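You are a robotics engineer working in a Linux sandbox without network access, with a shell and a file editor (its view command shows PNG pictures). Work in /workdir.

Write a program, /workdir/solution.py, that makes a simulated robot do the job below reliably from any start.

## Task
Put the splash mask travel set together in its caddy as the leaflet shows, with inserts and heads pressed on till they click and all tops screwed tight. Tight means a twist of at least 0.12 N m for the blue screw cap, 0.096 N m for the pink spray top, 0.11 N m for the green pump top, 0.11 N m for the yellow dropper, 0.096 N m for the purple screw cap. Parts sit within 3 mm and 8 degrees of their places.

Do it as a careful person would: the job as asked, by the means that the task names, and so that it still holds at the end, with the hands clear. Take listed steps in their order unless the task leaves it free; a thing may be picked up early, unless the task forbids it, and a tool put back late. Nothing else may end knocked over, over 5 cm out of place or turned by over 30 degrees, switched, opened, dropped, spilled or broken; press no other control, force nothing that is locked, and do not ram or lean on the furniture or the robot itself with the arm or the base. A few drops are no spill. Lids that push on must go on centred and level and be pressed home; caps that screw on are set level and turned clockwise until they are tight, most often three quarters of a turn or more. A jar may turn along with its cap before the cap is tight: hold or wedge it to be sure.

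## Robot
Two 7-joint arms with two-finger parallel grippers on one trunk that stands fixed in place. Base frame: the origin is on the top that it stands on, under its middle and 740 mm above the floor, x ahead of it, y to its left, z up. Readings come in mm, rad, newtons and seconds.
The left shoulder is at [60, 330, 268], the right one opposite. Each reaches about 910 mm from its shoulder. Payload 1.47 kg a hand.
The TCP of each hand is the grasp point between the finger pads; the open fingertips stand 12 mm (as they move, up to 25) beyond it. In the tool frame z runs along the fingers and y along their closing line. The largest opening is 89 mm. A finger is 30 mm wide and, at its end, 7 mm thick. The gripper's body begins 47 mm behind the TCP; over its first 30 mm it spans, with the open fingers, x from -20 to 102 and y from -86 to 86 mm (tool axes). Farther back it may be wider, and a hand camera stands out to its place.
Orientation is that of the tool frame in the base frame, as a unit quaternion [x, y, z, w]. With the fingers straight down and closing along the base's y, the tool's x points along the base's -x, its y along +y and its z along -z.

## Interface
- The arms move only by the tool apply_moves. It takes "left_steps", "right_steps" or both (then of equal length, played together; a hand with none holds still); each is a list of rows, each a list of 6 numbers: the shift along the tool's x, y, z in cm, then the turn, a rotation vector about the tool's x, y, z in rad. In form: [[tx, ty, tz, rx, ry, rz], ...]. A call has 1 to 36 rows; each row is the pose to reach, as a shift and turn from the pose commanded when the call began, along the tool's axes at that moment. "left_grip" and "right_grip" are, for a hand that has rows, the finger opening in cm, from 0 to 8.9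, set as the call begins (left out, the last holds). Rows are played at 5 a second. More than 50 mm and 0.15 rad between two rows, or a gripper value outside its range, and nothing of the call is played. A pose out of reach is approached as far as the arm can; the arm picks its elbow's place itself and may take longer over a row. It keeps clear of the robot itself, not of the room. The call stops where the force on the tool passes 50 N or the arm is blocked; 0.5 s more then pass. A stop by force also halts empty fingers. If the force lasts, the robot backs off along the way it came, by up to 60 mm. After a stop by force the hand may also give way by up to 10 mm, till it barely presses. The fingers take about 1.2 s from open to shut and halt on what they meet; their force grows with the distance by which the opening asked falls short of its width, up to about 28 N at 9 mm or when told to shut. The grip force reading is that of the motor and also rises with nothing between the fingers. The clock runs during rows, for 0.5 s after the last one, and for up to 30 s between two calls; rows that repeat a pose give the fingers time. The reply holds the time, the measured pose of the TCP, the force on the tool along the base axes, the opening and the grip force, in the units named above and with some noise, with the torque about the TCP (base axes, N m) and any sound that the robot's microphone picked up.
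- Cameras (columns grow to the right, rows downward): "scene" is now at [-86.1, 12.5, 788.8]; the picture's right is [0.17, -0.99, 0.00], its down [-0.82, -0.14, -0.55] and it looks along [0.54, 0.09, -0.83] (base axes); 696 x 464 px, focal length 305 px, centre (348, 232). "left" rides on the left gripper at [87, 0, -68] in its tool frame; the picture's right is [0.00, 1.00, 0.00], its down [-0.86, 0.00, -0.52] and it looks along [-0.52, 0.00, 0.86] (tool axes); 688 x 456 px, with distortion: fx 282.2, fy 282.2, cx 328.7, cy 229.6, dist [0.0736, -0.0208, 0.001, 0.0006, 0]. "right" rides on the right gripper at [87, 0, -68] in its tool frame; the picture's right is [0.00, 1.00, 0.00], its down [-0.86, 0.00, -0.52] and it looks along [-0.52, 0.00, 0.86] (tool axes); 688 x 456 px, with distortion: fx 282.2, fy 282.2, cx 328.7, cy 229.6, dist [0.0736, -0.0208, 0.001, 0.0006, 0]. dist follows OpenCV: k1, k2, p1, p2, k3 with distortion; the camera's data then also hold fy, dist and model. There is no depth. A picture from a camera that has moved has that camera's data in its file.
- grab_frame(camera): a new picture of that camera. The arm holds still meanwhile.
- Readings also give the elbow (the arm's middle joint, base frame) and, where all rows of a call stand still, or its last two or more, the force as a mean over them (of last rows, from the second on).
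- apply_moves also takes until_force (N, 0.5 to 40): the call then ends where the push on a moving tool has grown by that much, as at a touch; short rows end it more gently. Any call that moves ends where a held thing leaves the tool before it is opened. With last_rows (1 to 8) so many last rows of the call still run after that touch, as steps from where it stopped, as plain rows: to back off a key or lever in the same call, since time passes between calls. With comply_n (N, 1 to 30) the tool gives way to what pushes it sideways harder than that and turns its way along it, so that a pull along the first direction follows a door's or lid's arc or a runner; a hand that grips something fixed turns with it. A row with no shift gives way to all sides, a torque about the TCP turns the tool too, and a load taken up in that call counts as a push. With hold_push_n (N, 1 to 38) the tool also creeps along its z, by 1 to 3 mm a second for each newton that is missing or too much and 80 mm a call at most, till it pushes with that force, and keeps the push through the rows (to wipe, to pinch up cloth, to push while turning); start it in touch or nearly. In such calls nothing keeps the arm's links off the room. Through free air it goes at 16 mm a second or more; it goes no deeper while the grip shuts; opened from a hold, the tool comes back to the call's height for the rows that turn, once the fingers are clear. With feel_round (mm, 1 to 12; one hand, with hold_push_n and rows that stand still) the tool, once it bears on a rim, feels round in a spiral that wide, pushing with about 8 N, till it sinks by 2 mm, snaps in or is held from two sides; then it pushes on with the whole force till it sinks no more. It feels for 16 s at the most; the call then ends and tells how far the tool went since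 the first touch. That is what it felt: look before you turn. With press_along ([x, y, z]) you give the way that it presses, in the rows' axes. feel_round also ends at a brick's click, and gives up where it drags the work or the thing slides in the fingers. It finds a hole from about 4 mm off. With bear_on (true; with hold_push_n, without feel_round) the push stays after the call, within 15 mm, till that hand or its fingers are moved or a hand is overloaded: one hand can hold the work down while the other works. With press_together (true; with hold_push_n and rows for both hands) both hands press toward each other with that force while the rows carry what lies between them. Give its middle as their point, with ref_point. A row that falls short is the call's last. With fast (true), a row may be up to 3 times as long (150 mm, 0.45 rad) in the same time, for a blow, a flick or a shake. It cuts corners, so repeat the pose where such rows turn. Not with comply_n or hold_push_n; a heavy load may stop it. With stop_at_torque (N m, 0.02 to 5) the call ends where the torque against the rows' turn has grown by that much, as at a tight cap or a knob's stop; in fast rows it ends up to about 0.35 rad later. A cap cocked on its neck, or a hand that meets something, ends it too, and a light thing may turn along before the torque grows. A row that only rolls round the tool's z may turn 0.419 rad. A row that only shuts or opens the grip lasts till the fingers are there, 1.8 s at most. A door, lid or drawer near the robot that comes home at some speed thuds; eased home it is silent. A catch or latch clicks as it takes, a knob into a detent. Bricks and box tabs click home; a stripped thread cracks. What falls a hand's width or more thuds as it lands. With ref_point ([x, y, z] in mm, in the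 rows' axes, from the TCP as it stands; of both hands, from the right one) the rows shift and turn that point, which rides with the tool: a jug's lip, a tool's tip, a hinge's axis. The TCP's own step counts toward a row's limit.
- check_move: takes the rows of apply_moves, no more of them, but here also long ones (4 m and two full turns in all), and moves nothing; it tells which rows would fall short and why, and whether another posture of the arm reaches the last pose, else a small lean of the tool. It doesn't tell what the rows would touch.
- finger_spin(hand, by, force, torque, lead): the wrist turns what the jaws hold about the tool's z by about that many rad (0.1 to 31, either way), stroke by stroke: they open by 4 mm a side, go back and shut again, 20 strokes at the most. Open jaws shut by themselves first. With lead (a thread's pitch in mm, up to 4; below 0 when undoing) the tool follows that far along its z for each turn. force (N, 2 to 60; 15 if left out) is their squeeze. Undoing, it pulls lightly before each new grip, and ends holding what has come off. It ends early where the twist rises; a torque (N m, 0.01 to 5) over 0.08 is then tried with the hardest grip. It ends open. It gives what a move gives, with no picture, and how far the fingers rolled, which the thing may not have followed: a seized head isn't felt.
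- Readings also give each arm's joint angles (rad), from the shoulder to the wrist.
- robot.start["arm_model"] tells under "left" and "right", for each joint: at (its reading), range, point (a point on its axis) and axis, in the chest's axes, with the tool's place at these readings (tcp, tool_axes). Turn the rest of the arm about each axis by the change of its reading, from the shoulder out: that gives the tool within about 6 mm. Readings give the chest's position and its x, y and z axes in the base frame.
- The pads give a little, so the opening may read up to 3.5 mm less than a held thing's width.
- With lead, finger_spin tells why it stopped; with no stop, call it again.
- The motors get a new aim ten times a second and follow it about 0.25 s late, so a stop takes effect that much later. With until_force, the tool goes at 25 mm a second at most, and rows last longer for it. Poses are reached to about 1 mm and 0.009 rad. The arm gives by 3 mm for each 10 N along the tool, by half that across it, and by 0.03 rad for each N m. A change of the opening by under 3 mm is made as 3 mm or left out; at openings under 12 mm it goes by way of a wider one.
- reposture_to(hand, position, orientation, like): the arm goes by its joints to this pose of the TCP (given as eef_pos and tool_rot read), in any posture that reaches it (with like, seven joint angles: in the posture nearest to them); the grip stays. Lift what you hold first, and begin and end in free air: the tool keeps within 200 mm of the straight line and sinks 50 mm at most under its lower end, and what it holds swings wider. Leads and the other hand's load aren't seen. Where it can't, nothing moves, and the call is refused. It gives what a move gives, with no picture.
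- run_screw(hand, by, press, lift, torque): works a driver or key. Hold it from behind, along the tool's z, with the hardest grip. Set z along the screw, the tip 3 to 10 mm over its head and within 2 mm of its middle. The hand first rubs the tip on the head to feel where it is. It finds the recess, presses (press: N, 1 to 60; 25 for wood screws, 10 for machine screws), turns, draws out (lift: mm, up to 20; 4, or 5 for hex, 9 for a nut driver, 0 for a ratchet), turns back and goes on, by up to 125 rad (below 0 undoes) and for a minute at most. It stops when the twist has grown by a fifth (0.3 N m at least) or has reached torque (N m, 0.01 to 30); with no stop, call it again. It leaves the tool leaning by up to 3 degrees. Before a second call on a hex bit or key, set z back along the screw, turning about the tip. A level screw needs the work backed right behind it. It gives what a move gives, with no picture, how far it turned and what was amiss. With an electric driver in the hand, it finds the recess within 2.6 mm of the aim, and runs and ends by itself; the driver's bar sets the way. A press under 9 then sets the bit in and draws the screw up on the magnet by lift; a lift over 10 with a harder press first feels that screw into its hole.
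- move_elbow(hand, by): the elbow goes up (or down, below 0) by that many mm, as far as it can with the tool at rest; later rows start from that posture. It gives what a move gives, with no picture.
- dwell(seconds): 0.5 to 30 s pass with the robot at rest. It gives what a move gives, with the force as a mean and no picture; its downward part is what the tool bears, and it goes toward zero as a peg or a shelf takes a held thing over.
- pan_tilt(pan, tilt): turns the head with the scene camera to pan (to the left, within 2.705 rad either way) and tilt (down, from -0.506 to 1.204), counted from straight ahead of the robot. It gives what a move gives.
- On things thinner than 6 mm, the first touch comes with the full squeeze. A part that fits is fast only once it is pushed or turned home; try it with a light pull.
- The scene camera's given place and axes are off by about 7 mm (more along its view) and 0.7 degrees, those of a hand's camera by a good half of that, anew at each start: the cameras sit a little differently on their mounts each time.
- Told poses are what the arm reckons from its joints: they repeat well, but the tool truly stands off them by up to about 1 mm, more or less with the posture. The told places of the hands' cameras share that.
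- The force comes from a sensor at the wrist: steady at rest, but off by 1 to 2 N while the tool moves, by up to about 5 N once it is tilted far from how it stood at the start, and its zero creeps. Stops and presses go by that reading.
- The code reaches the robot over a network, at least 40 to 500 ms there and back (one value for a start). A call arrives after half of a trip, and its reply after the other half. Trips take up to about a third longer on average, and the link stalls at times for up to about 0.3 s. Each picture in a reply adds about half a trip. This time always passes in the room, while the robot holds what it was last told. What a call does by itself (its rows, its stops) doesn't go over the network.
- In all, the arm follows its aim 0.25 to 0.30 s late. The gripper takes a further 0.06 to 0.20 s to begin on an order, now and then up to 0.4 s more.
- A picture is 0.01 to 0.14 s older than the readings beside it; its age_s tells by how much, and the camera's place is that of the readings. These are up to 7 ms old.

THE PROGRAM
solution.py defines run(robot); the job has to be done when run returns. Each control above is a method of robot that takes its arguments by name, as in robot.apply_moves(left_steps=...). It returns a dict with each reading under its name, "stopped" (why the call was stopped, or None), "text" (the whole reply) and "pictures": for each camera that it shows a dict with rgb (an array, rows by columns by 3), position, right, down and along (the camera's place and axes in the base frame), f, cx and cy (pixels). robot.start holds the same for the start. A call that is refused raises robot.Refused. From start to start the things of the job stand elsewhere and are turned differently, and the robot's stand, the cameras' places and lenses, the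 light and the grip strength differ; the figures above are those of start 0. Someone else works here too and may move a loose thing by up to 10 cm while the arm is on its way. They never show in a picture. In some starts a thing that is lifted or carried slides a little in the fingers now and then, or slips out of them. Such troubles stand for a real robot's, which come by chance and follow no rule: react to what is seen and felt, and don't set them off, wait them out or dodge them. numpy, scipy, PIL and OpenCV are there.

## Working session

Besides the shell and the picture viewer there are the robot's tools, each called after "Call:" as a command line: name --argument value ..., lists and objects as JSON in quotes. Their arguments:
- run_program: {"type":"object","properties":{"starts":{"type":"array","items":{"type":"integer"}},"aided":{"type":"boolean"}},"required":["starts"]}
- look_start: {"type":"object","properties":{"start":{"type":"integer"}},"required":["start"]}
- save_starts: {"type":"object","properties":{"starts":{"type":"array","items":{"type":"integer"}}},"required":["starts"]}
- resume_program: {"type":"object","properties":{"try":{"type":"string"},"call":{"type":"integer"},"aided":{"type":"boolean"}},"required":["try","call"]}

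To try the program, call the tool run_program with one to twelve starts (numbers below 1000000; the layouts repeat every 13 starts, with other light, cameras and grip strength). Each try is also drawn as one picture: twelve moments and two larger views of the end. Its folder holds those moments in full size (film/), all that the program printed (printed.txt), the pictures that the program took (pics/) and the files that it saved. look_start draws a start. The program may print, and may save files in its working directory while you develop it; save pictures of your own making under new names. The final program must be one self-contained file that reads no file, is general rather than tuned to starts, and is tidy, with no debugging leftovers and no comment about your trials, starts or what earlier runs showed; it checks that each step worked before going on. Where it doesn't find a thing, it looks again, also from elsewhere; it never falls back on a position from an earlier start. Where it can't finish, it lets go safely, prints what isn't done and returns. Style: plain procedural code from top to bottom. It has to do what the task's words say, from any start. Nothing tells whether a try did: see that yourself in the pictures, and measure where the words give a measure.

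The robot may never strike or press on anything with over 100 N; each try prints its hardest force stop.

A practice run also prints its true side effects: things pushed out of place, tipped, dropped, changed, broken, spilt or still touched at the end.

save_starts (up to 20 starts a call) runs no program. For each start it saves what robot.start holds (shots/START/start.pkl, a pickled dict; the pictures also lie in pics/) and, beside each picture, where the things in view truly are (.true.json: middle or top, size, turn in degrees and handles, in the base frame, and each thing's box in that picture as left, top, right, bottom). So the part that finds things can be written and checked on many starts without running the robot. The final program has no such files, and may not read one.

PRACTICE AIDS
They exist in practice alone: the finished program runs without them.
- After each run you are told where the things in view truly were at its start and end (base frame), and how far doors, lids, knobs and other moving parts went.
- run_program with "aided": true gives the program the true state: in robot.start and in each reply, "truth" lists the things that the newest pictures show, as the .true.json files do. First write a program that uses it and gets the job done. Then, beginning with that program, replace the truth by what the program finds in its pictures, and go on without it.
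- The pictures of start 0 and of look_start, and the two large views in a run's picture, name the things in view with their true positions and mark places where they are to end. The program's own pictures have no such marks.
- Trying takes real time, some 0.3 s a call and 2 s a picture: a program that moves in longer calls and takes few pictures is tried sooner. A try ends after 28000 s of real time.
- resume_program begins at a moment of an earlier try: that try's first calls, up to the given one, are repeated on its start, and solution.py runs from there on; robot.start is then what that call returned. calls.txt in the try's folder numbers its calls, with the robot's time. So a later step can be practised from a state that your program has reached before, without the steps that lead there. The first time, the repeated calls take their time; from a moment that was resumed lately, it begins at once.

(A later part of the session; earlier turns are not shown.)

```bash
cd /workdir; cat src/a_head.py
```

```text
"""Assemble the splash mask travel set in its caddy, in the order of the leaflet.

Lengths are in mm, angles in degrees, forces in N, unless a name says otherwise.
"""
from collections import namedtuple

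import cv2
import numpy as np
from scipy.optimize import least_squares
from scipy.spatial.transform import Rotation

X, Y, Z = np.eye(3)

# ---------------------------------------------------------------- the product

MAT_TOP, CADDY_TOP, RACK_TOP = 8.0, 40.0, 64.0
CADDY_HALF, CADDY_CORNER, POCKET_HALF = (62.0, 108.0), 11.0, 17.5
# Places in the caddy's own frame, from the leaflet's plan.
POCKETS = {'blue': (-31, -75), 'pink': (-31, -13), 'green': (-31, 49),
           'yellow': (31, -75), 'purple': (31, -13)}
FUNNEL_HOLE, SPATULA_SLOT = (31, 49), (0, 91)
MAT_COLOUR = np.array([0.955, 1.0, 1.055])
# Middle hue, half of the range, width of its soft edge and least saturation, in white light.
COLOURS = {'blue': (205, 25, 15, 0.25), 'purple': (275, 38, 15, 0.15), 'pink': (348, 19, 10, 0.16),
           'yellow': (50, 11.5, 5, 0.26), 'green': (125, 52, 15, 0.15), 'copper': (11, 13, 5, 0.15)}


def rounded_box(half_x, half_y, corner, step=3.0):
    """Points round a rounded rectangle and their outward normals, as complex numbers."""
    points, normals = [], []
    for quarter, (a, b) in enumerate([(half_x, half_y), (half_y, half_x)] * 2):
        side = np.arange(corner - b, b - corner, step)
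        arc = np.exp(1j * np.linspace(0, np.pi / 2, 8, endpoint=False))
        points.append(np.r_[a + 1j * side, a - corner + 1j * (b - corner) + corner * arc] * 1j ** quarter)
        normals.append(np.r_[np.ones(len(side)), arc] * 1j ** quarter)
    return np.concatenate(points), np.concatenate(normals)


def prism(half_x, half_y, corner, bottom, top, fillet=0.0):
    """Surface points of an upright convex piece whose edges are rounded off."""
    rim, normals = rounded_box(half_x, half_y, corner, step=15)
    rings = [(rim - normals * fillet * inset, z) for inset, rise in ((1, 0), (0.3, 0.3), (0, 1))
             for z in (bottom + fillet * rise, top - fillet * rise)]
    return np.vstack([np.c_[ring.real, ring.imag, np.full(len(ring), z)] for ring, z in rings])


def cylinder(diameter, bottom, top, fillet=0.0):
    return prism(diameter / 2, diameter / 2, diameter / 2, bottom, top, fillet)


def bottle(colour, height, neck):
    return dict(colour=colour, width=34, turns=4, rest=MAT_TOP, hang=0, grip=height - 36, hold=height - 40,
                body=[prism(17, 17, 3, 0, height - 14, 3), cylinder(neck, height - 14, height, 0.6)],
                other=[], sunk=[], marks=[], how='stand', spot=POCKETS[colour], mouth=CADDY_TOP, seat=16)


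def insert(colour, width, plug, neck_top, other=()):
    return dict(colour=colour, width=width, turns=0, rest=RACK_TOP, hang=8, grip=1.5, hold=-1.5,
                body=[cylinder(width, 0, 8, 0.8)], other=list(other), sunk=[cylinder(plug, -8, 0, 0.5)],
                marks=list(other), how='press', spot=POCKETS[colour], mouth=neck_top, seat=neck_top)


def tube_top(colour, width, height, grip, tube, hang, other, **goal):
    return dict(colour=colour, width=width, turns=0, rest=RACK_TOP, hang=hang, grip=grip, hold=-3,
                body=[cylinder(width, 0, height, 0.8)], other=other, sunk=[],
                marks=other + [cylinder(tube, -hang, 0)], how='screw', spot=POCKETS[colour], **goal)


def cap(colour, width, height, grip, **goal):
    return dict(colour=colour, width=width, turns=0, rest=MAT_TOP, hang=0, grip=grip, hold=grip - 2.5,
                body=[cylinder(width, 0, height, 0.8)], other=[], sunk=[], marks=[],
                bore=width - 6.6, spot=POCKETS[colour], **goal)


# The pump head is gripped from its back to its nozzle's tip, so that it cannot roll between the fingers.
# Its origin is midway between the two, this far off its axis; the nozzle lies along its y.
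HEAD_AXIS = np.array([0.0, -6.75, 0.0])
NOZZLE = cylinder(6, 7, 22.5)[:, [0, 2, 1]] + [0, 0, 12.3]

# The parts in the leaflet's order. A part's origin is the middle of the face that it rests on.
#   body, other  its pieces that have its colour, and the remaining ones, as they show when it is laid out
#   sunk         pieces of its colour that the rack hides
#   marks, bore  what tells its two ends apart: the edges of these pieces, or a hole this wide in its lower end
#   turns        in how many ways it looks the same about its axis (0: it is round)
#   rest, seat   the origin's height as the part is laid out, and once it is fitted
#   hang, grip   how far it reaches below the origin; how far above it the fingertips take it
#   hold         up to what height a hand may hold it while the other hand takes it over
#   mouth        the height of what it goes into or over;  tight: the twist asked for, in N m
PARTS = {
    'green bottle': bottle('green', 86, 22),
    'pink bottle': bottle('pink', 86, 20),
    'blue bottle': bottle('blue', 92, 24),
    'purple bottle': bottle('purple', 66, 19),
    'yellow bottle': bottle('yellow', 66, 21),
    'purple ball insert': insert('purple', 18, 12.4, 82, [cylinder(11.5, 8, 14, 3)]),
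    'yellow wiper': insert('yellow', 20, 14.4, 82),
    'blue reducer': insert('blue', 23.2, 17.2, 108),
    'green pump top': tube_top('green', 30, 18, 3, 4, 48, [cylinder(15, 18, 25), cylinder(6, 25, 35)],
                               mouth=102, seat=89, tight=0.11),
    'pink spray top': tube_top('pink', 28, 18, 3, 3.2, 48, [cylinder(15, 18, 39)], mouth=102, seat=89, tight=0.096),
    'purple screw cap': cap('purple', 26.7, 33, 14, how='screw', mouth=96, seat=69, tight=0.096),
    'yellow dropper': tube_top('yellow', 28.8, 27, 10, 5.5, 36, [cylinder(14.5, 27, 54, 5)],
                               mouth=90, seat=69, tight=0.11),
    'blue screw cap': cap('blue', 32, 27, 11, how='screw', mouth=116, seat=95, tight=0.12),
    'white pump head': dict(colour='white', width=31.5, turns=1, rest=MAT_TOP, hang=0, grip=8, hold=5.5,
                            body=[cylinder(18, 0, 18, 0.4) + HEAD_AXIS, NOZZLE + HEAD_AXIS], other=[], sunk=[],
                            marks=[], bore=6.5, how='press', heading=-90,
                            spot=(POCKETS['green'][0] - HEAD_AXIS[1], POCKETS['green'][1]), mouth=124, seat=114),
    'pink hood': cap('pink', 22.8, 26, 10, how='press', mouth=128, seat=107),
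    'spatula': dict(colour='copper', width=4, turns=2, rest=44, hang=0, grip=60, hold=50,
                    body=[prism(6, 1.7, 1.2, 55, 80, 1.2)], other=[], sunk=[prism(6, 1.7, 1.2, 0, 55)], marks=[],
                    how='stand', spot=SPATULA_SLOT, mouth=CADDY_TOP, seat=20),
    'funnel': dict(colour='steel', width=38, turns=0, rest=44, hang=0, grip=39, hold=21,
                   body=[cylinder(37, 49.9, 50)], other=[], sunk=[],
                   marks=[np.vstack([cylinder(38, 40, 50), cylinder(8, 24, 25)]), cylinder(8, 0, 24)],
                   how='stand', spot=FUNNEL_HOLE, mouth=CADDY_TOP, seat=20),
}
# The spatula leans, so its slot in the rack tells where to take it.
RACK_SLOT = dict(colour='dark', turns=2, body=[prism(7.75, 3.75, 0.5, 19.9, 20)], other=[])
```

```bash
cd /workdir; python3 -c "
from PIL import Image
n=['145_right','148_right','153_right','198_right','201_right','205_right','228_right','232_left','546_left']
W,H=688,456
im=Image.new('RGB',(W*3,H*3))
for i,k in enumerate(n):
    im.paste(Image.open(f'runs/028_start103/pics/{k}.png'),((i%3)*W,(i//3)*H))
im.save('/tmp/v103.png')
"
```

```text
(no output)
```

View /tmp/v103.png

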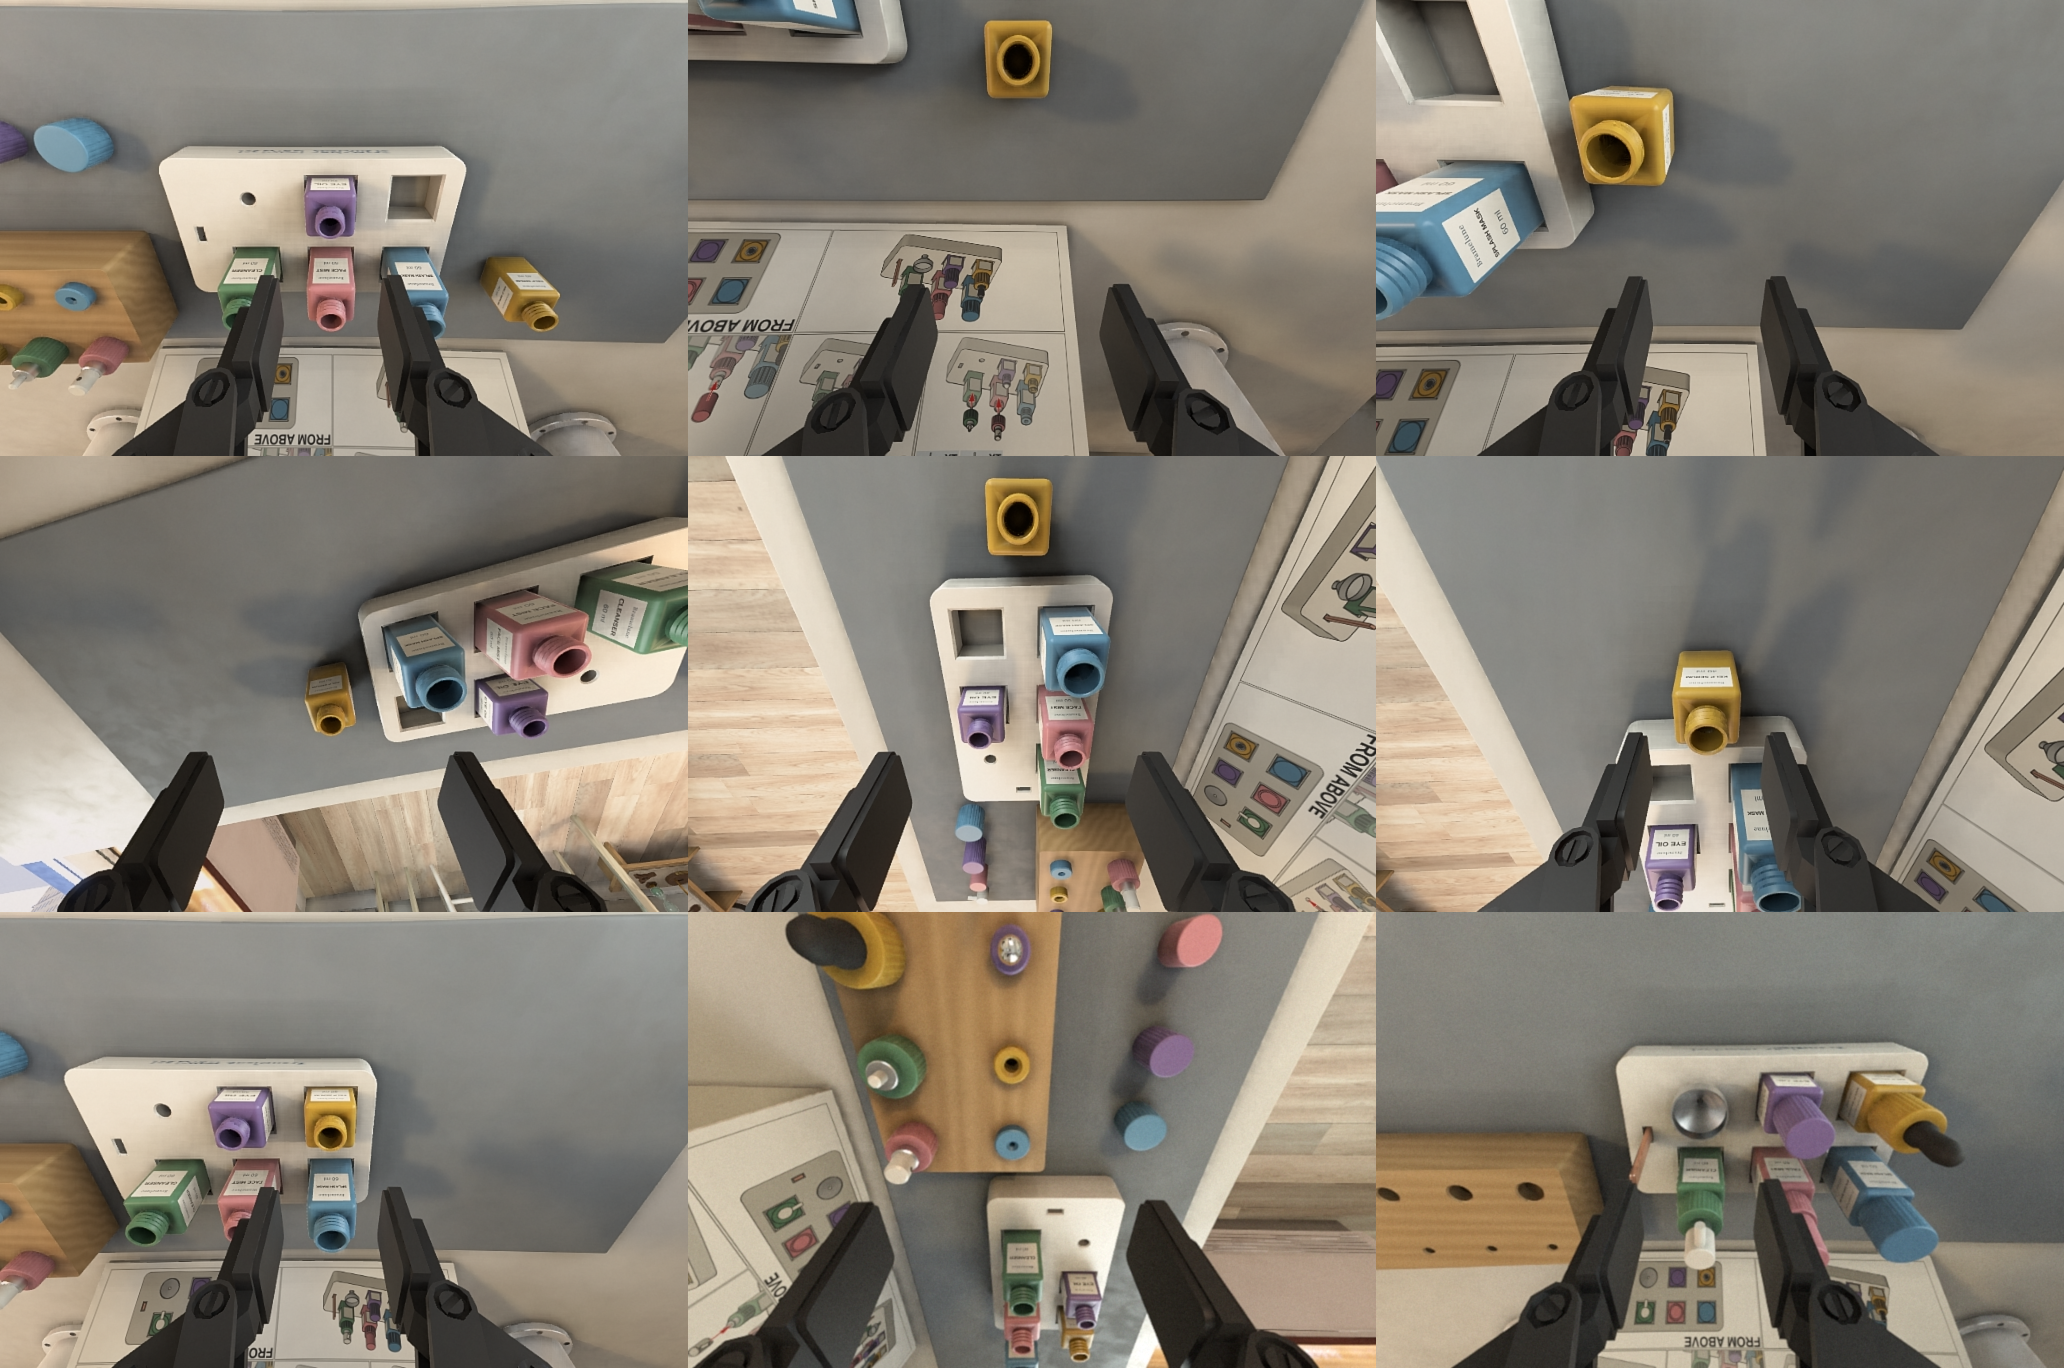

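```bash
cd /workdir; for s in 100 107 108 109 111; do echo "== $s"; python3 - <<E
import re
L=[l.split() for l in open('runs/028_start$s/calls.txt')]
s=''.join({'apply_moves':'a','reposture_to':'R','grab_frame':'g','finger_spin':'S','dwell':'d','check_move':'c','move_elbow':'e'}.get(l[3],'?') for l in L if len(l)>3)
print('\n'.join(f'{i+1:4d} '+s[i:i+100] for i in range(0,len(s),100)))
E
ls runs/028_start$s/pics | grep png | sed 's/.png//;s/_left/L/;s/_right/R/' | tr '\n' ' '; echo; done
```

```text
== 100
   1 aRaRRgRgRgRRgRgRgRRgRgRgRgaRRgRgRgRgaRRgRaagaaaaaaaaaaagRagRaagaaaaaaaaaaaagRagRaagaaaaaaaaaaagRagRa
 101 agaaaaaaaaaaagRagRaagaaaaaaaaaaaagaRRgRaagaaaaaRaaaaaaaaaaaaaaaRagRaagaaaaaaaaaaaaaRagRaagaaaaaaaaaa
 201 aaaaaaaaaaRagRaagaaaaaRaaaaaaaaaaaaaaaaRagRaagaaaaaRaaaaaaaaaaaaaaaaaaaRagRaagaaaaaRaaaaaaaaaaaaaaaa
 301 RagRaagaaaaaRaaaaaaaaaaaaaaaaaaRagRaagaaaaaRaaaaaaaaaaaaaaaaaaRagRaagaaaaaaaaaaaaaRagRaagaaaaaaaaaaa
 401 aaRagRaagaaaaaRaaaaagRagRaagaaaaaaaaaaagaR
000L 000R 000_scene 008L 010L 012L 016R 018R 021R 024L 027L 030L 032L 037R 040R 042R 045R 051R 056R 071R 074R 079R 095R 099R 103R 117R 120R 125R 139R 142R 147R 161R 165L 170L 197L 201L 218L 223L 248L 252L 280L 284L 314L 318L 345L 349L 378L 383L 411L 415L 432L 436L 453L 457L 470L 473L 477L 489L 
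== 107
   1 aRaRRgRgRgRRgRgRgRRgRgRgRgaRRgRgRgRgaRRgRaagaaaaaaaaaaagRagRaagaaaaaaaaaaaagRagRaagaaaaaaaaaaagRagRa
 101 agaaaaaaaaaaaagRagRaagaaaaaaaaaaagaRRgRaagaaaaaRaaaaaaRagRaagaaaaaaaaaaaaaaaaaaaaRagRaagaaaaaaaaaaaa
 201 aRagRaagaaaaaRaaaaaaaaaaaaaaaaaaaaRagRaagaaaaaRaaaaaaaaaaaaaaaaaaaaaaaRagRaagaaaaaRaaaaaaaaaaaaaaaaa
 301 aaaRagRaagaaaaaRaaaaaaaaaaaaaaaaaaRagRaagaaaaaRaaaaaaaaaaaaaaaaaaRagRaagaaaaaaaaaaaaRagRaagaaaaaaaaa
 401 aaaRagRaagaaaaaRaaaaagRagRaagaaaaaaaaaaagaR
000L 000R 000_scene 008L 010L 012L 016R 018R 020R 024L 027L 029L 032L 037R 039R 042R 045R 051R 056R 070R 074R 079R 094R 098R 103R 117R 120R 125R 139R 143R 147R 161R 165L 170L 186L 191L 216L 220L 238L 242L 274L 278L 313L 317L 348L 352L 381L 385L 414L 418L 434L 438L 454L 458L 470L 474L 478L 490L 
== 108
   1 aRaaRRgRgRgRRgRgRgRRgRgRgRgaRRgRgRgRgaRRgRaagaaaaaaaaaaaagRagRaagaaaaaaaaaaagRagRaagaaaaaaaaaaagRagR
 101 aagaaaRaRgRgRgRRgRgRgRRgRgRgRRgRgRgRRgRgRgRgRgRaagaaaaaaaaaaaagRagRaagaaaaaaaaaaaagaRRgRaagaaaaaRaaa
 201 aaaRagRaagaaaaaaaaaaaaRagRaagaaaaaaaaaaaaaRagRaagaaaaaRaaaaaaaaaaaaaaaaaRagRaagaaaaaRaaaaaaaaaaaaaaa
 301 aaaRagRaagaaaaaRaaaaaaaaaaaaaaaaRagRaagaaaaaRaaaaaaaaaaaaaaaaaRagRaagaaaaaRaaaaaaaaaaaaaaaaaaaRagRaa
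 401 gaaaaaaaaaaaaRagRaagaaaaaaaaaaaaRagRaagaaaaaRaaaaagRagRaagaaaaaaaaaaaagaR
000L 000R 000_scene 009L 011L 014L 017R 020R 022R 026L 028L 031L 033L 038R 040R 043R 046R 052R 057R 073R 077R 082R 096R 100R 104R 118R 122R 126R 134L 137L 139L 142R 144R 147R 150L 152L 154L 158R 160R 162R 166R 168R 170R 172R 175R 179R 193R 197R 201R 215R 220L 224L 240L 245L 261L 265L 282L 286L 315L 319L 348L 352L 379L 383L 411L 415L 444L 449L 464L 468L 484L 488L 501L 504L 508L 521L 
== 109
   1 aRaaRRgRgRgRRgRgRgRRgRgRgRgaRRgRgRgRgaRRgRaagaaaaaaaaaaagRagRaagaaaaaaaaaaaagRagRaagaaaaaaaaaaaagRag
 101 RaagaaaaaaaaaaagRagRaagaaaaaaaaaaaagaRRgRaagaaaaaRaaaaaaaaaaRagRaagaaaaaaaaaaaaaaaaaRagRaagaaaaaaaaa
 201 aaaaaaaaaaaRagRaagaaaaaRaaaaaaaaaaaaaaaaaaaaaaaaaaaaaaRagRaagaaaaaRaaaaaaaaaaaaaaaaaRagRaagaaaaaRaaa
 301 aaaaaaaaaaaaaRagRaagaaaaaRaaaaaaaaaaaaaaaaaaaaaRagRaagaaaaaRaaaaaaaaaaaaaaaaaaRagRaagaaaaaaaaaaaaRag
 401 RaagaaaaaaaaaaaaRagRaagaaaaaRaaaaaagRagRaagaaaaaaaaaaaagaR
000L 000R 000_scene 009L 011L 013L 017R 019R 022R 025L 028L 030L 033L 038R 041R 043R 046R 052R 057R 072R 075R 080R 096R 100R 104R 119R 122R 127R 141R 144R 149R 163R 168L 172L 193L 198L 219L 224L 248L 253L 295L 300L 328L 332L 359L 363L 395L 399L 427L 432L 447L 452L 467L 471L 485L 488L 492L 506L 
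== 111
   1 aRaRRgRgRgRRgRgRgRRgRgRgRgaRRgRgRgRgaRRgRaagaaaaaaaaaaagRagRaagaaaaaaaaaaaagRagRaagaaaaaaaaaaaagRagR
 101 aagaaaaaaaaaaaagRagRaagaaaaaaaaaaagaRRgRaagaaaaaRaaaaaaaaaaaaaaaaaaaRagRaagaaaaaaaaaaaaaRagRaagaaaaa
 201 aaaaaaaaaaaaaaaRagRaagaaaaaRaaaaaaaaaaaaaaaaaaaRagRaagaaaaaRaaaaaaaaaaaaaaaaaRagRaagaaRaaRgRgRgRRgRg
 301 RgRRgRgRgRRgRgRgRRgRgRgRgRgRaagaaaaaaaaaaaRaaRgRgRgRRgRgRgRRgRgRgRRgRgRgRRgRgRgRgRgRaagaaaaaRaaaaaaa
 401 aaaaaaaaaaRagRaagaaaaaRaaaaaaaaaaaaaaaaaRagRaagaaaaaRaaaaaaaaaaaaaaaaaaRagRaagaaaaaaaaaaaaRagRaagaaa
 501 aaaaaaaaaaRagRaagaaaaaRaaaaaaaaagRagRaagaaaaaaaaaaagaR
000L 000R 000_scene 008L 010L 012L 016R 018R 021R 025L 027L 030L 032L 037R 039R 042R 045R 051R 056R 070R 074R 079R 095R 098R 103R 118R 121R 126R 141R 145R 149R 163R 167L 172L 203L 207L 224L 229L 254L 258L 289L 293L 321L 325L 333L 335L 337L 340R 342R 344R 347L 349L 351L 355R 357R 359R 362L 364L 366L 368L 371L 375L 392L 394L 396L 399R 401R 403R 406L 408L 410L 413R 416R 418R 421L 423L 425L 427L 430L 434L 461L 465L 493L 497L 525L 529L 545L 549L 566L 570L 586L 589L 593L 606L 
```

```bash
cd /workdir; cat src/d_job.py
```

```text
# ---------------------------------------------------------------- what is where

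CADDY = {}     # per hand: the caddy's (x, y, yaw) as that arm reckons it
WHERE = {}     # per part: its place and attitude as last known
FIXTURES = []  # points on the upper edges of the caddy and the rack
LEAFLET = np.array([(LEAFLET_FOOT - 0.62 * z, y, z) for y in range(-300, 300, 10) for z in range(0, 270, 10)])
# The least scores at which a part counts as seen: beyond doubt, anywhere at all, and where it was before.
SURE, FOUND, STILL_THERE = 0.55, 0.33, 0.24


def survey(reach):
    """Pictures of the whole work area from both hands, that far ahead of the robot."""
    views = []
    for hand in SIDE:
        for y in (110.0, 270.0, 400.0):
            travel(hand, [reach, SIDE[hand] * y, 280.0], down(180))
            views.append(look(hand))
        park(hand)
    return views


def calibrate(hand, caddy, views):
    """Circle the caddy with one hand, to learn its camera's mount and the caddy's exact place."""
    views = [view for view in views if view['hand'] == hand and steep(view, np.r_[caddy[:2], CADDY_TOP])]
    for height in (180.0, 210.0):
        for yaw, back in ((180, 20), (270, 70), (90, 0), (SIDE[hand] * 10, 45)):
            tool = down(yaw)
            travel(hand, np.r_[caddy[:2], height] - tool.apply([back, 0, 0]), tool)
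            views.append(look(hand))
        CADDY[hand], agreement = fit_caddy(views, caddy)
        if agreement > 0.75:
            measure_white(views, CADDY[hand])
            break
    park(hand)
    return agreement > 0.75


def find_everything():
    """Find the caddy and the parts. Tells whether the caddy was found."""
    views = []
    for hand in SIDE:
        set_opening(hand, 89)
        park(hand)
    for reach in (440.0, 540.0, 360.0):
        views += survey(reach)
        caddy, score = find_caddy(views)
        if score > 0.55 and all(calibrate(hand, caddy, views) for hand in SIDE):
            break
    else:
        return False
    caddy = CADDY['left']
    pockets = [complex(*pocket) + rounded_box(POCKET_HALF, POCKET_HALF, 1)[0] for pocket in POCKETS.values()]
    FIXTURES.append(on_caddy(caddy, np.concatenate([rounded_box(*CADDY_HALF, CADDY_CORNER)[0]] + pockets), CADDY_TOP))
    for view in views:
        view['maps'].clear()
    for name, part in PARTS.items():
        score, place, attitude = search(views, part, caddy)
        if score > FOUND:
            WHERE[name] = place, attitude
            if part['rest'] > MAT_TOP:
                FIXTURES.append(on_caddy([*place[:2], caddy[2]], rounded_box(31, 31, 3)[0], RACK_TOP))
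    return True


def nearer_hand(place):
    return 'left' if place[1] > CADDY['left'][1] else 'right'


def surface(part):
    return np.vstack(part['body'] + part['other'] + part['sunk'] + part['marks'])


def obstacles(name=None):
    """Surface points of everything on the mat but that part."""
    return np.vstack([place + attitude.apply(surface(PARTS[other]))
                      for other, (place, attitude) in WHERE.items() if other != name] + FIXTURES)


def tcp_over(part):
    """How far the TCP is above the origin of a part that it holds by the top."""
    return Z * (part['grip'] + fingertip(part['width']))


def safe_height(name=None):
    """A TCP height at which the hand, with that part in it, clears everything."""
    below = tcp_over(PARTS[name])[2] + PARTS[name]['hang'] if name else 25.0
    return obstacles(name)[:, 2].max() + 18 + below


def tilt_of(attitude):
    return np.degrees(np.arccos(np.clip(attitude.apply(Z)[2], -1, 1)))


def look_round(hand, spot):
    """Views of a spot from four sides."""
    views = []
    for side in (-135, -45, 45, 135):
        tool = down(180 + side - SIDE[hand] * np.degrees(bearing(hand, spot)))
        position = np.r_[spot[:2], max(safe_height(), 165.0)] + tool.apply(40 * X)
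        travel(hand, np.maximum(position, [LEAFLET_FOOT + 40, -np.inf, 0]), tool)
        views.append(look(hand))
    return views


def look_again(name, reaches):
    """Search everywhere for a part that has been moved or has fallen. Tells whether it was found."""
    part = PARTS[name]
    known = [place + attitude.apply(piece) for other, (place, attitude) in WHERE.items()
             for piece in PARTS[other]['body'] + PARTS[other]['other']]
    for hand in SIDE:
        park(hand)
        set_opening(hand, 89)
    views = [dict(view, known=known) for reach in reaches for view in survey(reach)]
    spots = list(candidates(views, part, np.arange(MAT_TOP + 6, 125, 8))[:4])
    score, place, attitude = search(views, part, CADDY['left'])
    found = [(min(score, 0.9 * SURE), place, attitude)]  # holds unless a closer look shows something better
    if score > FOUND:
        spots.insert(0, place + attitude.apply(part['body'][0].mean(0)))
    while spots and found[-1][0] < SURE:
        spot = spots.pop(0)
        hand = nearer_hand(spot)
        park(OTHER[hand])
        found.append(fit_any_way([dict(view, known=known) for view in look_round(hand, spot)], part, spot))
    score, place, attitude = max(found, key=lambda result: result[0])
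    if score > FOUND:
        levels = np.r_[part['rest'], part['seat'], part['hang'] + np.array([MAT_TOP, CADDY_TOP, RACK_TOP])]
        level = levels[np.abs(levels - place[2]).argmin()]
        standing = tilt_of(attitude) < 8 and abs(level - place[2]) < 5
        WHERE[name] = (np.r_[place[:2], level], turn(Z * yaw_of(attitude))) if standing else (place, attitude)
    return score > FOUND


# ---------------------------------------------------------------- choosing a grip

# The fingertips' place and the tool's attitude in the part's frame, the width between the fingers, and what
# the grip is good for: to 'fit' the part, to 'pass' it to the other hand, or only to 'move' it to a free spot.
Grip = namedtuple('Grip', 'tips grasp width use')
DETOUR = {'fit': 0, 'pass': 4, 'move': 14}  # how much more room, in mm, makes each use worth its while
TRIED = []  # the TCP poses at which a grip has failed


def top_grips(part):
    """The grips in which a part can be fitted."""
    return [Grip(Z * part['grip'], down(yaw), part['width'], 'fit')
            for yaw in range(0, 360, {0: 30, 4: 90}.get(part['turns'], 180))]


def low_grips(part):
    """Grips on the lower end of a part, which leave its top free for the other hand."""
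    points = surface(part)
    points = points[points[:, 2] < part['hold']]
    middle, grips = np.r_[points[:, :2].mean(0), part['hold']], []
    for roll in range(0, 360, 90 if part['turns'] > 1 else 15):
        for pitch in (68, 90, 112, 180):
            lean = turn(Z * roll) * turn(Y * pitch)
            tips = middle + lean.apply([{90: 15, 180: 0}.get(pitch, 17), 0, -6 * (pitch < 180)])
            grips += [Grip(tips, lean * down(yaw), np.ptp(points @ lean.apply(Y)), 'pass') for yaw in (0, 180)]
    return grips


def plain_grips(part, attitude):
    """Grips from straight above, wherever the part is narrowest as it lies."""
    points, middle = surface(part), part['body'][0].mean(0)
    grasps = [attitude.inv() * down(yaw) for yaw in range(0, 360, 4)]
    widths = np.array([np.ptp(points @ grasp.apply(Y)) for grasp in grasps])
    steady = (widths < np.minimum(np.roll(widths, 1), np.roll(widths, -1)) + 0.15) & (widths < 74)
    return [Grip(middle + grasp.apply([slide, np.quantile((points - middle) @ grasp.apply(Y), [0, 1]).mean(), 6]),
                 grasp, width, 'move')
            for grasp, width, use in zip(grasps, widths, steady) if use for slide in (0, -10, 10)]


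def grip_pose(name, grip, back=0.0):
    """The TCP's pose for a grip on a part, drawn back along the fingers by so much."""
    place, attitude = WHERE[name]
    tool = attitude * grip.grasp
    return place + attitude.apply(grip.tips) - tool.apply(Z) * (fingertip(grip.width) + back), tool


def gripper_boxes(opening):
    """The gripper as boxes that reach backward: how far behind the fingertips, least x, most x, most |y|."""
    gap = opening / 2
    return ((-1, -15, 15, gap + 8), (18, -15, 15, gap + 11), (34, -17, 17, gap + 20), (44, -19, 19, gap + 34),
            (66, -38, 38, 62), (66, 0, 102, 45))


def clearance(points, position, tool, opening):
    """The sideways room round the gripper as it comes along its fingers to that pose; below 0 if it has none."""
    x, y, z = tool.inv().apply(points - position).T
    return min(np.max([back - x, x - front, np.abs(y) - side], 0)[fingertip(opening) - z > behind].min(initial=99.0)
               for behind, back, front, side in gripper_boxes(opening))


def ease(hand, position, tool):
    """How well a pose from above suits the arm: little turning, and the wrist far from its limits."""
    strain = max(abs(wrist_angle(hand, position, tool)) - 2.3, 0)
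    return -abs(yaw_of(tool)) / 200 - abs(wrap(yaw_of(tool) - yaw_of(AIM[hand][1]))) / 500 - 30 * strain


def choose_grip(hand, name):
    """The best grip within reach on a part that is on the table, or None."""
    part, (place, attitude) = PARTS[name], WHERE[name]
    points = np.vstack([obstacles(name), LEAFLET])
    floor = (place + attitude.apply(surface(part)))[:, 2].min()

    def worth(grip):
        position, tool = grip_pose(name, grip)
        room, lean = clearance(points, position, tool, grip.width + 6), 180 - tilt_of(tool)
        corners = position + tool.apply([(x, y * (grip.width / 2 + 10), 25) for x in (-15, 15) for y in (-1, 1)])
        askew = abs(wrap(tilt_of(grip.grasp), 90)) * (grip.use == 'pass')
        failures = sum(np.linalg.norm(position - at) < 6 and (tool * way.inv()).magnitude() < 0.2 for at, way in TRIED)
        return (min(room, 14) + 3 * min(room, 0) + ease(hand, position, tool) - DETOUR[grip.use] - 8 * failures
                - 2 * max(floor - corners[:, 2].min() - 2, 0) - lean / 10 - max(lean - 35, 0) - askew / 6)

    grips = (top_grips(part) if tilt_of(attitude) < 40 else low_grips(part)) + plain_grips(part, attitude)
    for grip in sorted(grips, key=worth, reverse=True)[:30]:
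        position, tool = grip_pose(name, grip)
        if all(posture(hand, spot, tool) is not None for spot in (position, above(position, tool, safe_height()))):
            return grip
    return None


# ---------------------------------------------------------------- picking a part up

MEETING = np.array([430.0, 0.0, 270.0])  # where one hand passes a part to the other
EMPTY = 1.5  # shut fingers that read a smaller opening hold nothing


def holding(hand, width):
    return abs(read(hand, 'opening') - width) < min(3.5, 0.6 * width)


def locate(views, name, shape, span):
    """Correct a part's pose by the views. Tells whether the last of them shows it within span of where it was."""
    place, attitude = WHERE[name]
    standing = tilt_of(attitude) < 0.01
    attitudes = [attitude] + (upright_attitudes(shape) if standing and span > 10 else [])
    score, place, attitude = best_match(views[-1:], shape, place, attitudes, span)
    if score > STILL_THERE:
        spread = [5, 5, 0, 0, 0, 10 * (shape['turns'] > 0)] if standing else [2, 2, 1, 2, 2, 2]
        WHERE[name] = refine(views, shape, place, attitude, spread)
    return score > STILL_THERE


def close_on(hand, name, grip, views):
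    """Come up to a part along the fingers, look at it from close by and grip it. Gives the grip as it came out."""
    part = PARTS[name]
    clear = ((grip.tips - surface(part)) @ grip.grasp.apply(Z)).max() + 3
    opening = grip.width + np.clip(12 + 2 * clearance(obstacles(name), *grip_pose(name, grip), grip.width + 14), 6, 14)
    set_opening(hand, grip.width + 14)
    if advance(hand, grip_pose(name, grip, clear + 5)[0]) > 2:
        return None
    views = views + [look(hand)]
    if tilt_of(WHERE[name][1]) > 0.01:  # the fingers may hide a lying part, so it need not show
        locate(views, name, whole(part), 3)
    elif name == 'spatula':
        locate(views, name, RACK_SLOT, 7.5)
    elif not locate(views, name, part, 1.5):
        return None
    move(hand, *grip_pose(name, grip, clear), opening=opening)
    target, tool = grip_pose(name, grip)
    if advance(hand, target) > (2.5 if grip.use == 'fit' else 7):
        return None
    unload(hand)
    set_opening(hand, 0)
    if not holding(hand, grip.width):
        set_opening(hand, opening)
        return None
    return grip._replace(tips=grip.tips - grip.grasp.apply(Z) * ((target - pose(hand)[0]) @ tool.apply(Z)))


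def pick(hand, name):
    """Look at a part from above, take it and lift it. Gives the grip on it, or None."""
    part, (place, attitude), grip = PARTS[name], WHERE[name], choose_grip(hand, name)
    if not grip:
        return None
    tool = down(yaw_of(grip_pose(name, grip)[1]) + 180)
    position = np.r_[place[:2], safe_height()] - tool.apply(CAMERA_AHEAD * X)
    if not travel(hand, np.maximum(position, [LEAFLET_FOOT - 20, -np.inf, 0]), tool):
        travel(hand, np.r_[place[:2], safe_height()], tool)
    if read(hand, 'opening') < part['width'] + 30:
        set_opening(hand, part['width'] + 36)
    views = [look(hand)]
    if tilt_of(attitude) < 0.01:
        grip = locate(views, name, part, 18) and choose_grip(hand, name)
    if not grip:
        return None
    position, tool = grip_pose(name, grip)
    if not travel(hand, above(position, tool, safe_height()), tool):
        return None
    grip = close_on(hand, name, grip, views)
    if not grip:
        TRIED.append((position, tool))
    move(hand, above(*AIM[hand], safe_height(name if grip else None)))
    return grip


def choose_take(taker, name, grip):
    """The top grip for a part that the other hand holds out: clear of that hand, and across it where that fits."""
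    position, tool = pose(OTHER[taker])
    boxes = [np.mgrid[back:front:9j, -side:side:9j, -behind - 15:25 - behind:3j].reshape(3, -1).T
             for behind, back, front, side in gripper_boxes(grip.width)[2:]]
    points = position + tool.apply(np.vstack(boxes))
    square = abs(wrap(tilt_of(grip.grasp), 90)) < 1

    def worth(take):
        place, attitude = grip_pose(name, take)
        across, angles = abs(attitude.apply(X) @ tool.apply(Y)), posture(taker, place, attitude)
        strain = 9 if angles is None else max(abs(angles[6]) - 2.3, 0)
        room = clearance(points, place, attitude, take.width + 14)
        return min(room, 5) + (2 if square else -2) * across - 10 * strain

    return max(top_grips(PARTS[name]), key=worth)


def hand_over(giver, name, grip):
    """Hold a fallen part out for the other hand to take by its top. Gives the hand that then has it, and its grip."""
    taker, part, side = OTHER[giver], PARTS[name], SIDE[giver]
    # Both hands lean toward each other by the same angle.
    tools = [turn(-X * side * (180 - tilt_of(grip.grasp)) / 2) * down(side * yaw) for yaw in (-90, 90)]
    tool = min(tools, key=lambda tool: round(side * (tool * grip.grasp.inv()).apply(Z)[1], 2))
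    if not (holding(giver, grip.width) and carry(giver, MEETING + Y * side * 20, tool) and holding(giver, grip.width)):
        return giver, grip
    position, tool = pose(giver)
    attitude = tool * grip.grasp.inv()
    WHERE[name] = position + tool.apply(Z) * fingertip(grip.width) - attitude.apply(grip.tips), attitude
    take = choose_take(taker, name, grip)
    position, tool = grip_pose(name, take, surface(part)[:, 2].max() - part['grip'] + 80)
    if not travel(taker, position - tool.apply(40 * X), tool):
        return giver, grip
    views = [look(taker)]
    move(taker, position)
    locate(views, name, whole(part), 4.5)
    take = close_on(taker, name, take, views)
    keeper, empty = (taker, giver) if take else (giver, taker)
    set_opening(empty, read(empty, 'opening') + 16)
    back_off(empty, 100)
    park(empty)
    travel(keeper, MEETING, down(180))
    return keeper, take or grip


def let_go(hand, width):
    """Open the fingers and rise: narrowly and slowly round a thin part, so that they keep it from tipping."""
    unload(hand)
    set_opening(hand, width + min(width, 8))
    move(hand, above(*AIM[hand], safe_height()), step=min(width, 40))


def free_spot(hand, name):
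    """The place on that hand's side of the mat that is farthest from everything."""
    places = np.arange(-70, 71, 20)[:, None] + 1j * SIDE[hand] * np.arange(140, 301, 20)
    taken = obstacles(name)[:, :2]
    return max(on_caddy(CADDY[hand], places.ravel(), MAT_TOP),
               key=lambda spot: np.linalg.norm(taken - spot[:2], axis=1).min())


def put_down(hand, name, position, tool):
    """Set a held part down gently."""
    carry(hand, above(position, tool, safe_height(name)), tool)
    advance(hand, above(position, tool, MAT_TOP + 25))
    let_go(hand, read(hand, 'opening'))


# ---------------------------------------------------------------- fitting a part

# Sideways steps with which to feel for a mouth, as complex numbers.
NUDGES = [radius * np.exp(2j * np.pi * (step + radius) / count)
          for radius, count in ((1.2, 5), (2.4, 9)) for step in range(count)]
# Per way of fitting: how far above its seat a part first bears, and how much higher still it counts as in.
PROUD, SLACK = {'stand': 0, 'press': 2, 'screw': 4}, {'stand': 16, 'press': 3.3, 'screw': 5}


def seated(hand, name):
    """A part's place and attitude once it is fitted."""
    part, caddy = PARTS[name], CADDY[hand]
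    return on_caddy(caddy, complex(*part['spot']), float(part['seat'])), turn(Z * (caddy[2] + part.get('heading', 0)))


def fitting_tool(hand, name, grip):
    """The hand's attitude for fitting a part: wound up for a screw top, else with room to spare."""
    part, (place, attitude) = PARTS[name], seated(hand, name)
    position = place + tcp_over(part)
    if part['how'] == 'screw':
        return down(180 + np.degrees(2.6 - SIDE[hand] * bearing(hand, position)))
    yaw = yaw_of(attitude) + (yaw_of(grip.grasp) + 180 if part['turns'] else 0)
    tools, points = [down(yaw + spin) for spin in range(0, 360, 360 // (part['turns'] or 4))], obstacles(name)
    return max(tools, key=lambda tool: np.clip(clearance(points, position, tool, part['width'] + 8), 0, 4)
               + ease(hand, position, tool))


def lower(hand, part, target):
    """Bring the held part down until the TCP is at target, feeling round where it is caught on the way.

    Tells whether it got there.
    """
    slack, nudges, middle = SLACK[part['how']], list(NUDGES), target
    move(hand, np.r_[target[:2], part['mouth'] + part['hang'] + slack + 4] + tcp_over(part))
    left = advance(hand, target - 3 * Z) - 3
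    while left > slack and nudges and holding(hand, part['width']):
        nudge = nudges.pop(0)
        target = middle + [nudge.real, nudge.imag, 0]
        rise(hand, target[2] + left + 2.5)
        move(hand, target + Z * (left + 2.5))
        before, left = left, advance(hand, target - 3 * Z) - 3
        if left < before - 4:
            nudges, middle = list(NUDGES), target
    return left <= slack and holding(hand, part['width'])


def press_home(hand, name):
    """Press the held part on till it clicks; with the shut fingertips, if it needs more than the grip passes on."""
    press(hand, 15)
    if not LINK['clicked']:
        part, (place, attitude) = PARTS[name], seated(hand, name)
        top = place + attitude.apply(np.r_[part['body'][0][:, :2].mean(0), surface(part)[:, 2].max()])
        set_opening(hand, part['width'] + 8)
        rise(hand, top[2] + 35)
        set_opening(hand, 0)
        move(hand, top + 35 * Z)
        advance(hand, top + fingertip(0) * Z)
        for push in (22, 29, 36):
            if not LINK['clicked']:
                press(hand, push)
        back_off(hand, 5)
    return LINK['clicked']


def screw_tight(hand, part):
    """Turn the top clockwise, stroke by stroke, until it holds well over the twist asked for."""
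    turned, stroke, near, preload = 0.0, 0.0, 0, 1.5
    idle, (axis, tool) = read(hand, 'torque')[2], AIM[hand]
    while turned < 17 and holding(hand, part['width']):
        if stroke > 5.1:
            height = pose(hand)[0][2]
            move(hand, np.r_[AIM[hand][0][:2], height])
            set_opening(hand, part['width'] + 8)
            play(hand, [[0, 0, 0, 0, 0, -stroke * (i + 1) / 14] for i in range(14)])
            move(hand, np.r_[axis[:2], height], tool)
            set_opening(hand, 0)
            stroke = 0.0
        before = pose(hand)[1]
        if near:
            reply = play(hand, [[0, 0, 0.002, 0, 0, 0.05]] * 2)
        else:
            count = int(min(13, np.ceil((5.2 - stroke) / 0.2), max(1, (8.7 - turned) // 0.2) if turned < 8.5 else 13))
            angles = np.arange(1, count + 1) * (0.2 if turned < 8.5 else 0.1)
            rows = [[0, 0, (preload + angle * 2.7 / 6.28) / 10, 0, 0, angle] for angle in angles]
            reply, preload = play(hand, rows, stop_at_torque=0.08), 0.0
        done = (before.inv() * pose(hand)[1]).as_rotvec()[2]
        turned, stroke = turned + done, stroke + done
        twist = read(hand, 'torque')[2] - idle
        if near and twist > 1.45 * part['tight']:
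            if turned < 5:  # tight too soon, so it sits askew: undo it
                play(hand, [[0, 0, -0.2 * share, 0, 0, -stroke * share] for share in np.arange(1, 27) / 26])
            return turned >= 5
        near = 5 if reply['stopped'] and not near else (near if twist > 0.05 else max(near - 1, 0))
    return False


def fit_part(hand, name, grip):
    """Carry the held part to its place, fit it and let go. Tells whether it is fitted; if not, the hand stays shut."""
    part = PARTS[name]
    goal, width = seated(hand, name)[0], part['width']
    over_goal = np.r_[goal[:2], safe_height(name)], fitting_tool(hand, name, grip)
    if not (holding(hand, width) and carry(hand, *over_goal) and holding(hand, width)):
        return False
    LINK['clicked'] = False
    target = goal + tcp_over(part) + Z * (6 if name == 'pink hood' else PROUD[part['how']])
    placed = lower(hand, part, target)
    if part['how'] != 'stand' and read(hand, 'opening') < EMPTY:  # it slipped out right over its place
        let_go(hand, width + 6)
        placed = advance(hand, target) < 2.5
        set_opening(hand, 0)
    fitted = placed and holding(hand, width)
    if fitted and part['how'] != 'stand':
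        fitted = press_home(hand, name) if part['how'] == 'press' else screw_tight(hand, part)
    if fitted:
        WHERE[name] = seated(hand, name)
        let_go(hand, width)
    else:
        rise(hand, safe_height(name))
    return fitted


def stands_there(hand, name):
    """Whether a picture shows the part where it was let go. A spatula that has tipped in its slot is stood up."""
    part, (place, attitude) = PARTS[name], WHERE[name]
    for _ in range(4):
        seen = locate([look(hand)], name, part, 6)
        lean = abs((WHERE[name][0] - place) @ attitude.apply(Y))
        WHERE[name] = place, attitude
        if not (seen and name == 'spatula' and lean > 3.5):
            break
        set_opening(hand, part['width'] + 20)
        advance(hand, place + tcp_over(part) + 7 * Z)
        set_opening(hand, 0)
        let_go(hand, part['width'])
    return seen


def do_part(name):
    """Put one part in its place, finding it anew whenever a step fails. Tells whether it is there."""
    part = PARTS[name]
    for _ in range(8):
        if not (name in WHERE or look_again(name, (380, 520)) or look_again(name, (320, 450, 570))):
            return False
        place, attitude = WHERE[name]
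        hand = nearer_hand(place)
        if part['how'] == 'stand' and tilt_of(attitude) < 8 and np.linalg.norm(place - seated(hand, name)[0]) < 5:
            return True
        park(OTHER[hand])
        grip = pick(hand, name)
        if grip:
            came_from = grip_pose(name, grip) if grip.use == 'fit' else None
            if grip.use == 'pass':
                hand, grip = hand_over(hand, name, grip)
            if grip.use == 'fit' and fit_part(hand, name, grip):
                if part['how'] != 'stand' or stands_there(hand, name):
                    return True
            elif read(hand, 'opening') > EMPTY:
                put_down(hand, name, *(came_from or (free_spot(hand, name), down(180))))
        del WHERE[name]
    return False


def run(robot):
    LINK.update(robot=robot, readings=robot.start, clicked=False)
    AIM.update({hand: pose(hand) for hand in SIDE})
    to_do = list(PARTS)
    if find_everything():
        while to_do and do_part(to_do[0]):
            to_do.pop(0)
    for hand in SIDE:
        park(hand)
    print('Not done: ' + ', '.join(to_do) if to_do else 'The travel set is put together.')
```

```bash
cd /workdir; python3 -c "
from PIL import Image
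n=[('108','122_right'),('108','126_right'),('108','175_right'),('111','321_left'),('111','325_left'),('111','371_left'),('111','375_left'),('111','430_left'),('111','434_left')]
W,H=688,456
im=Image.new('RGB',(W*3,H*3))
for i,(s,k) in enumerate(n):
    im.paste(Image.open(f'runs/028_start{s}/pics/{k}.png'),((i%3)*W,(i//3)*H))
im.save('/tmp/v108.png')
"
```

```text
(no output)
```

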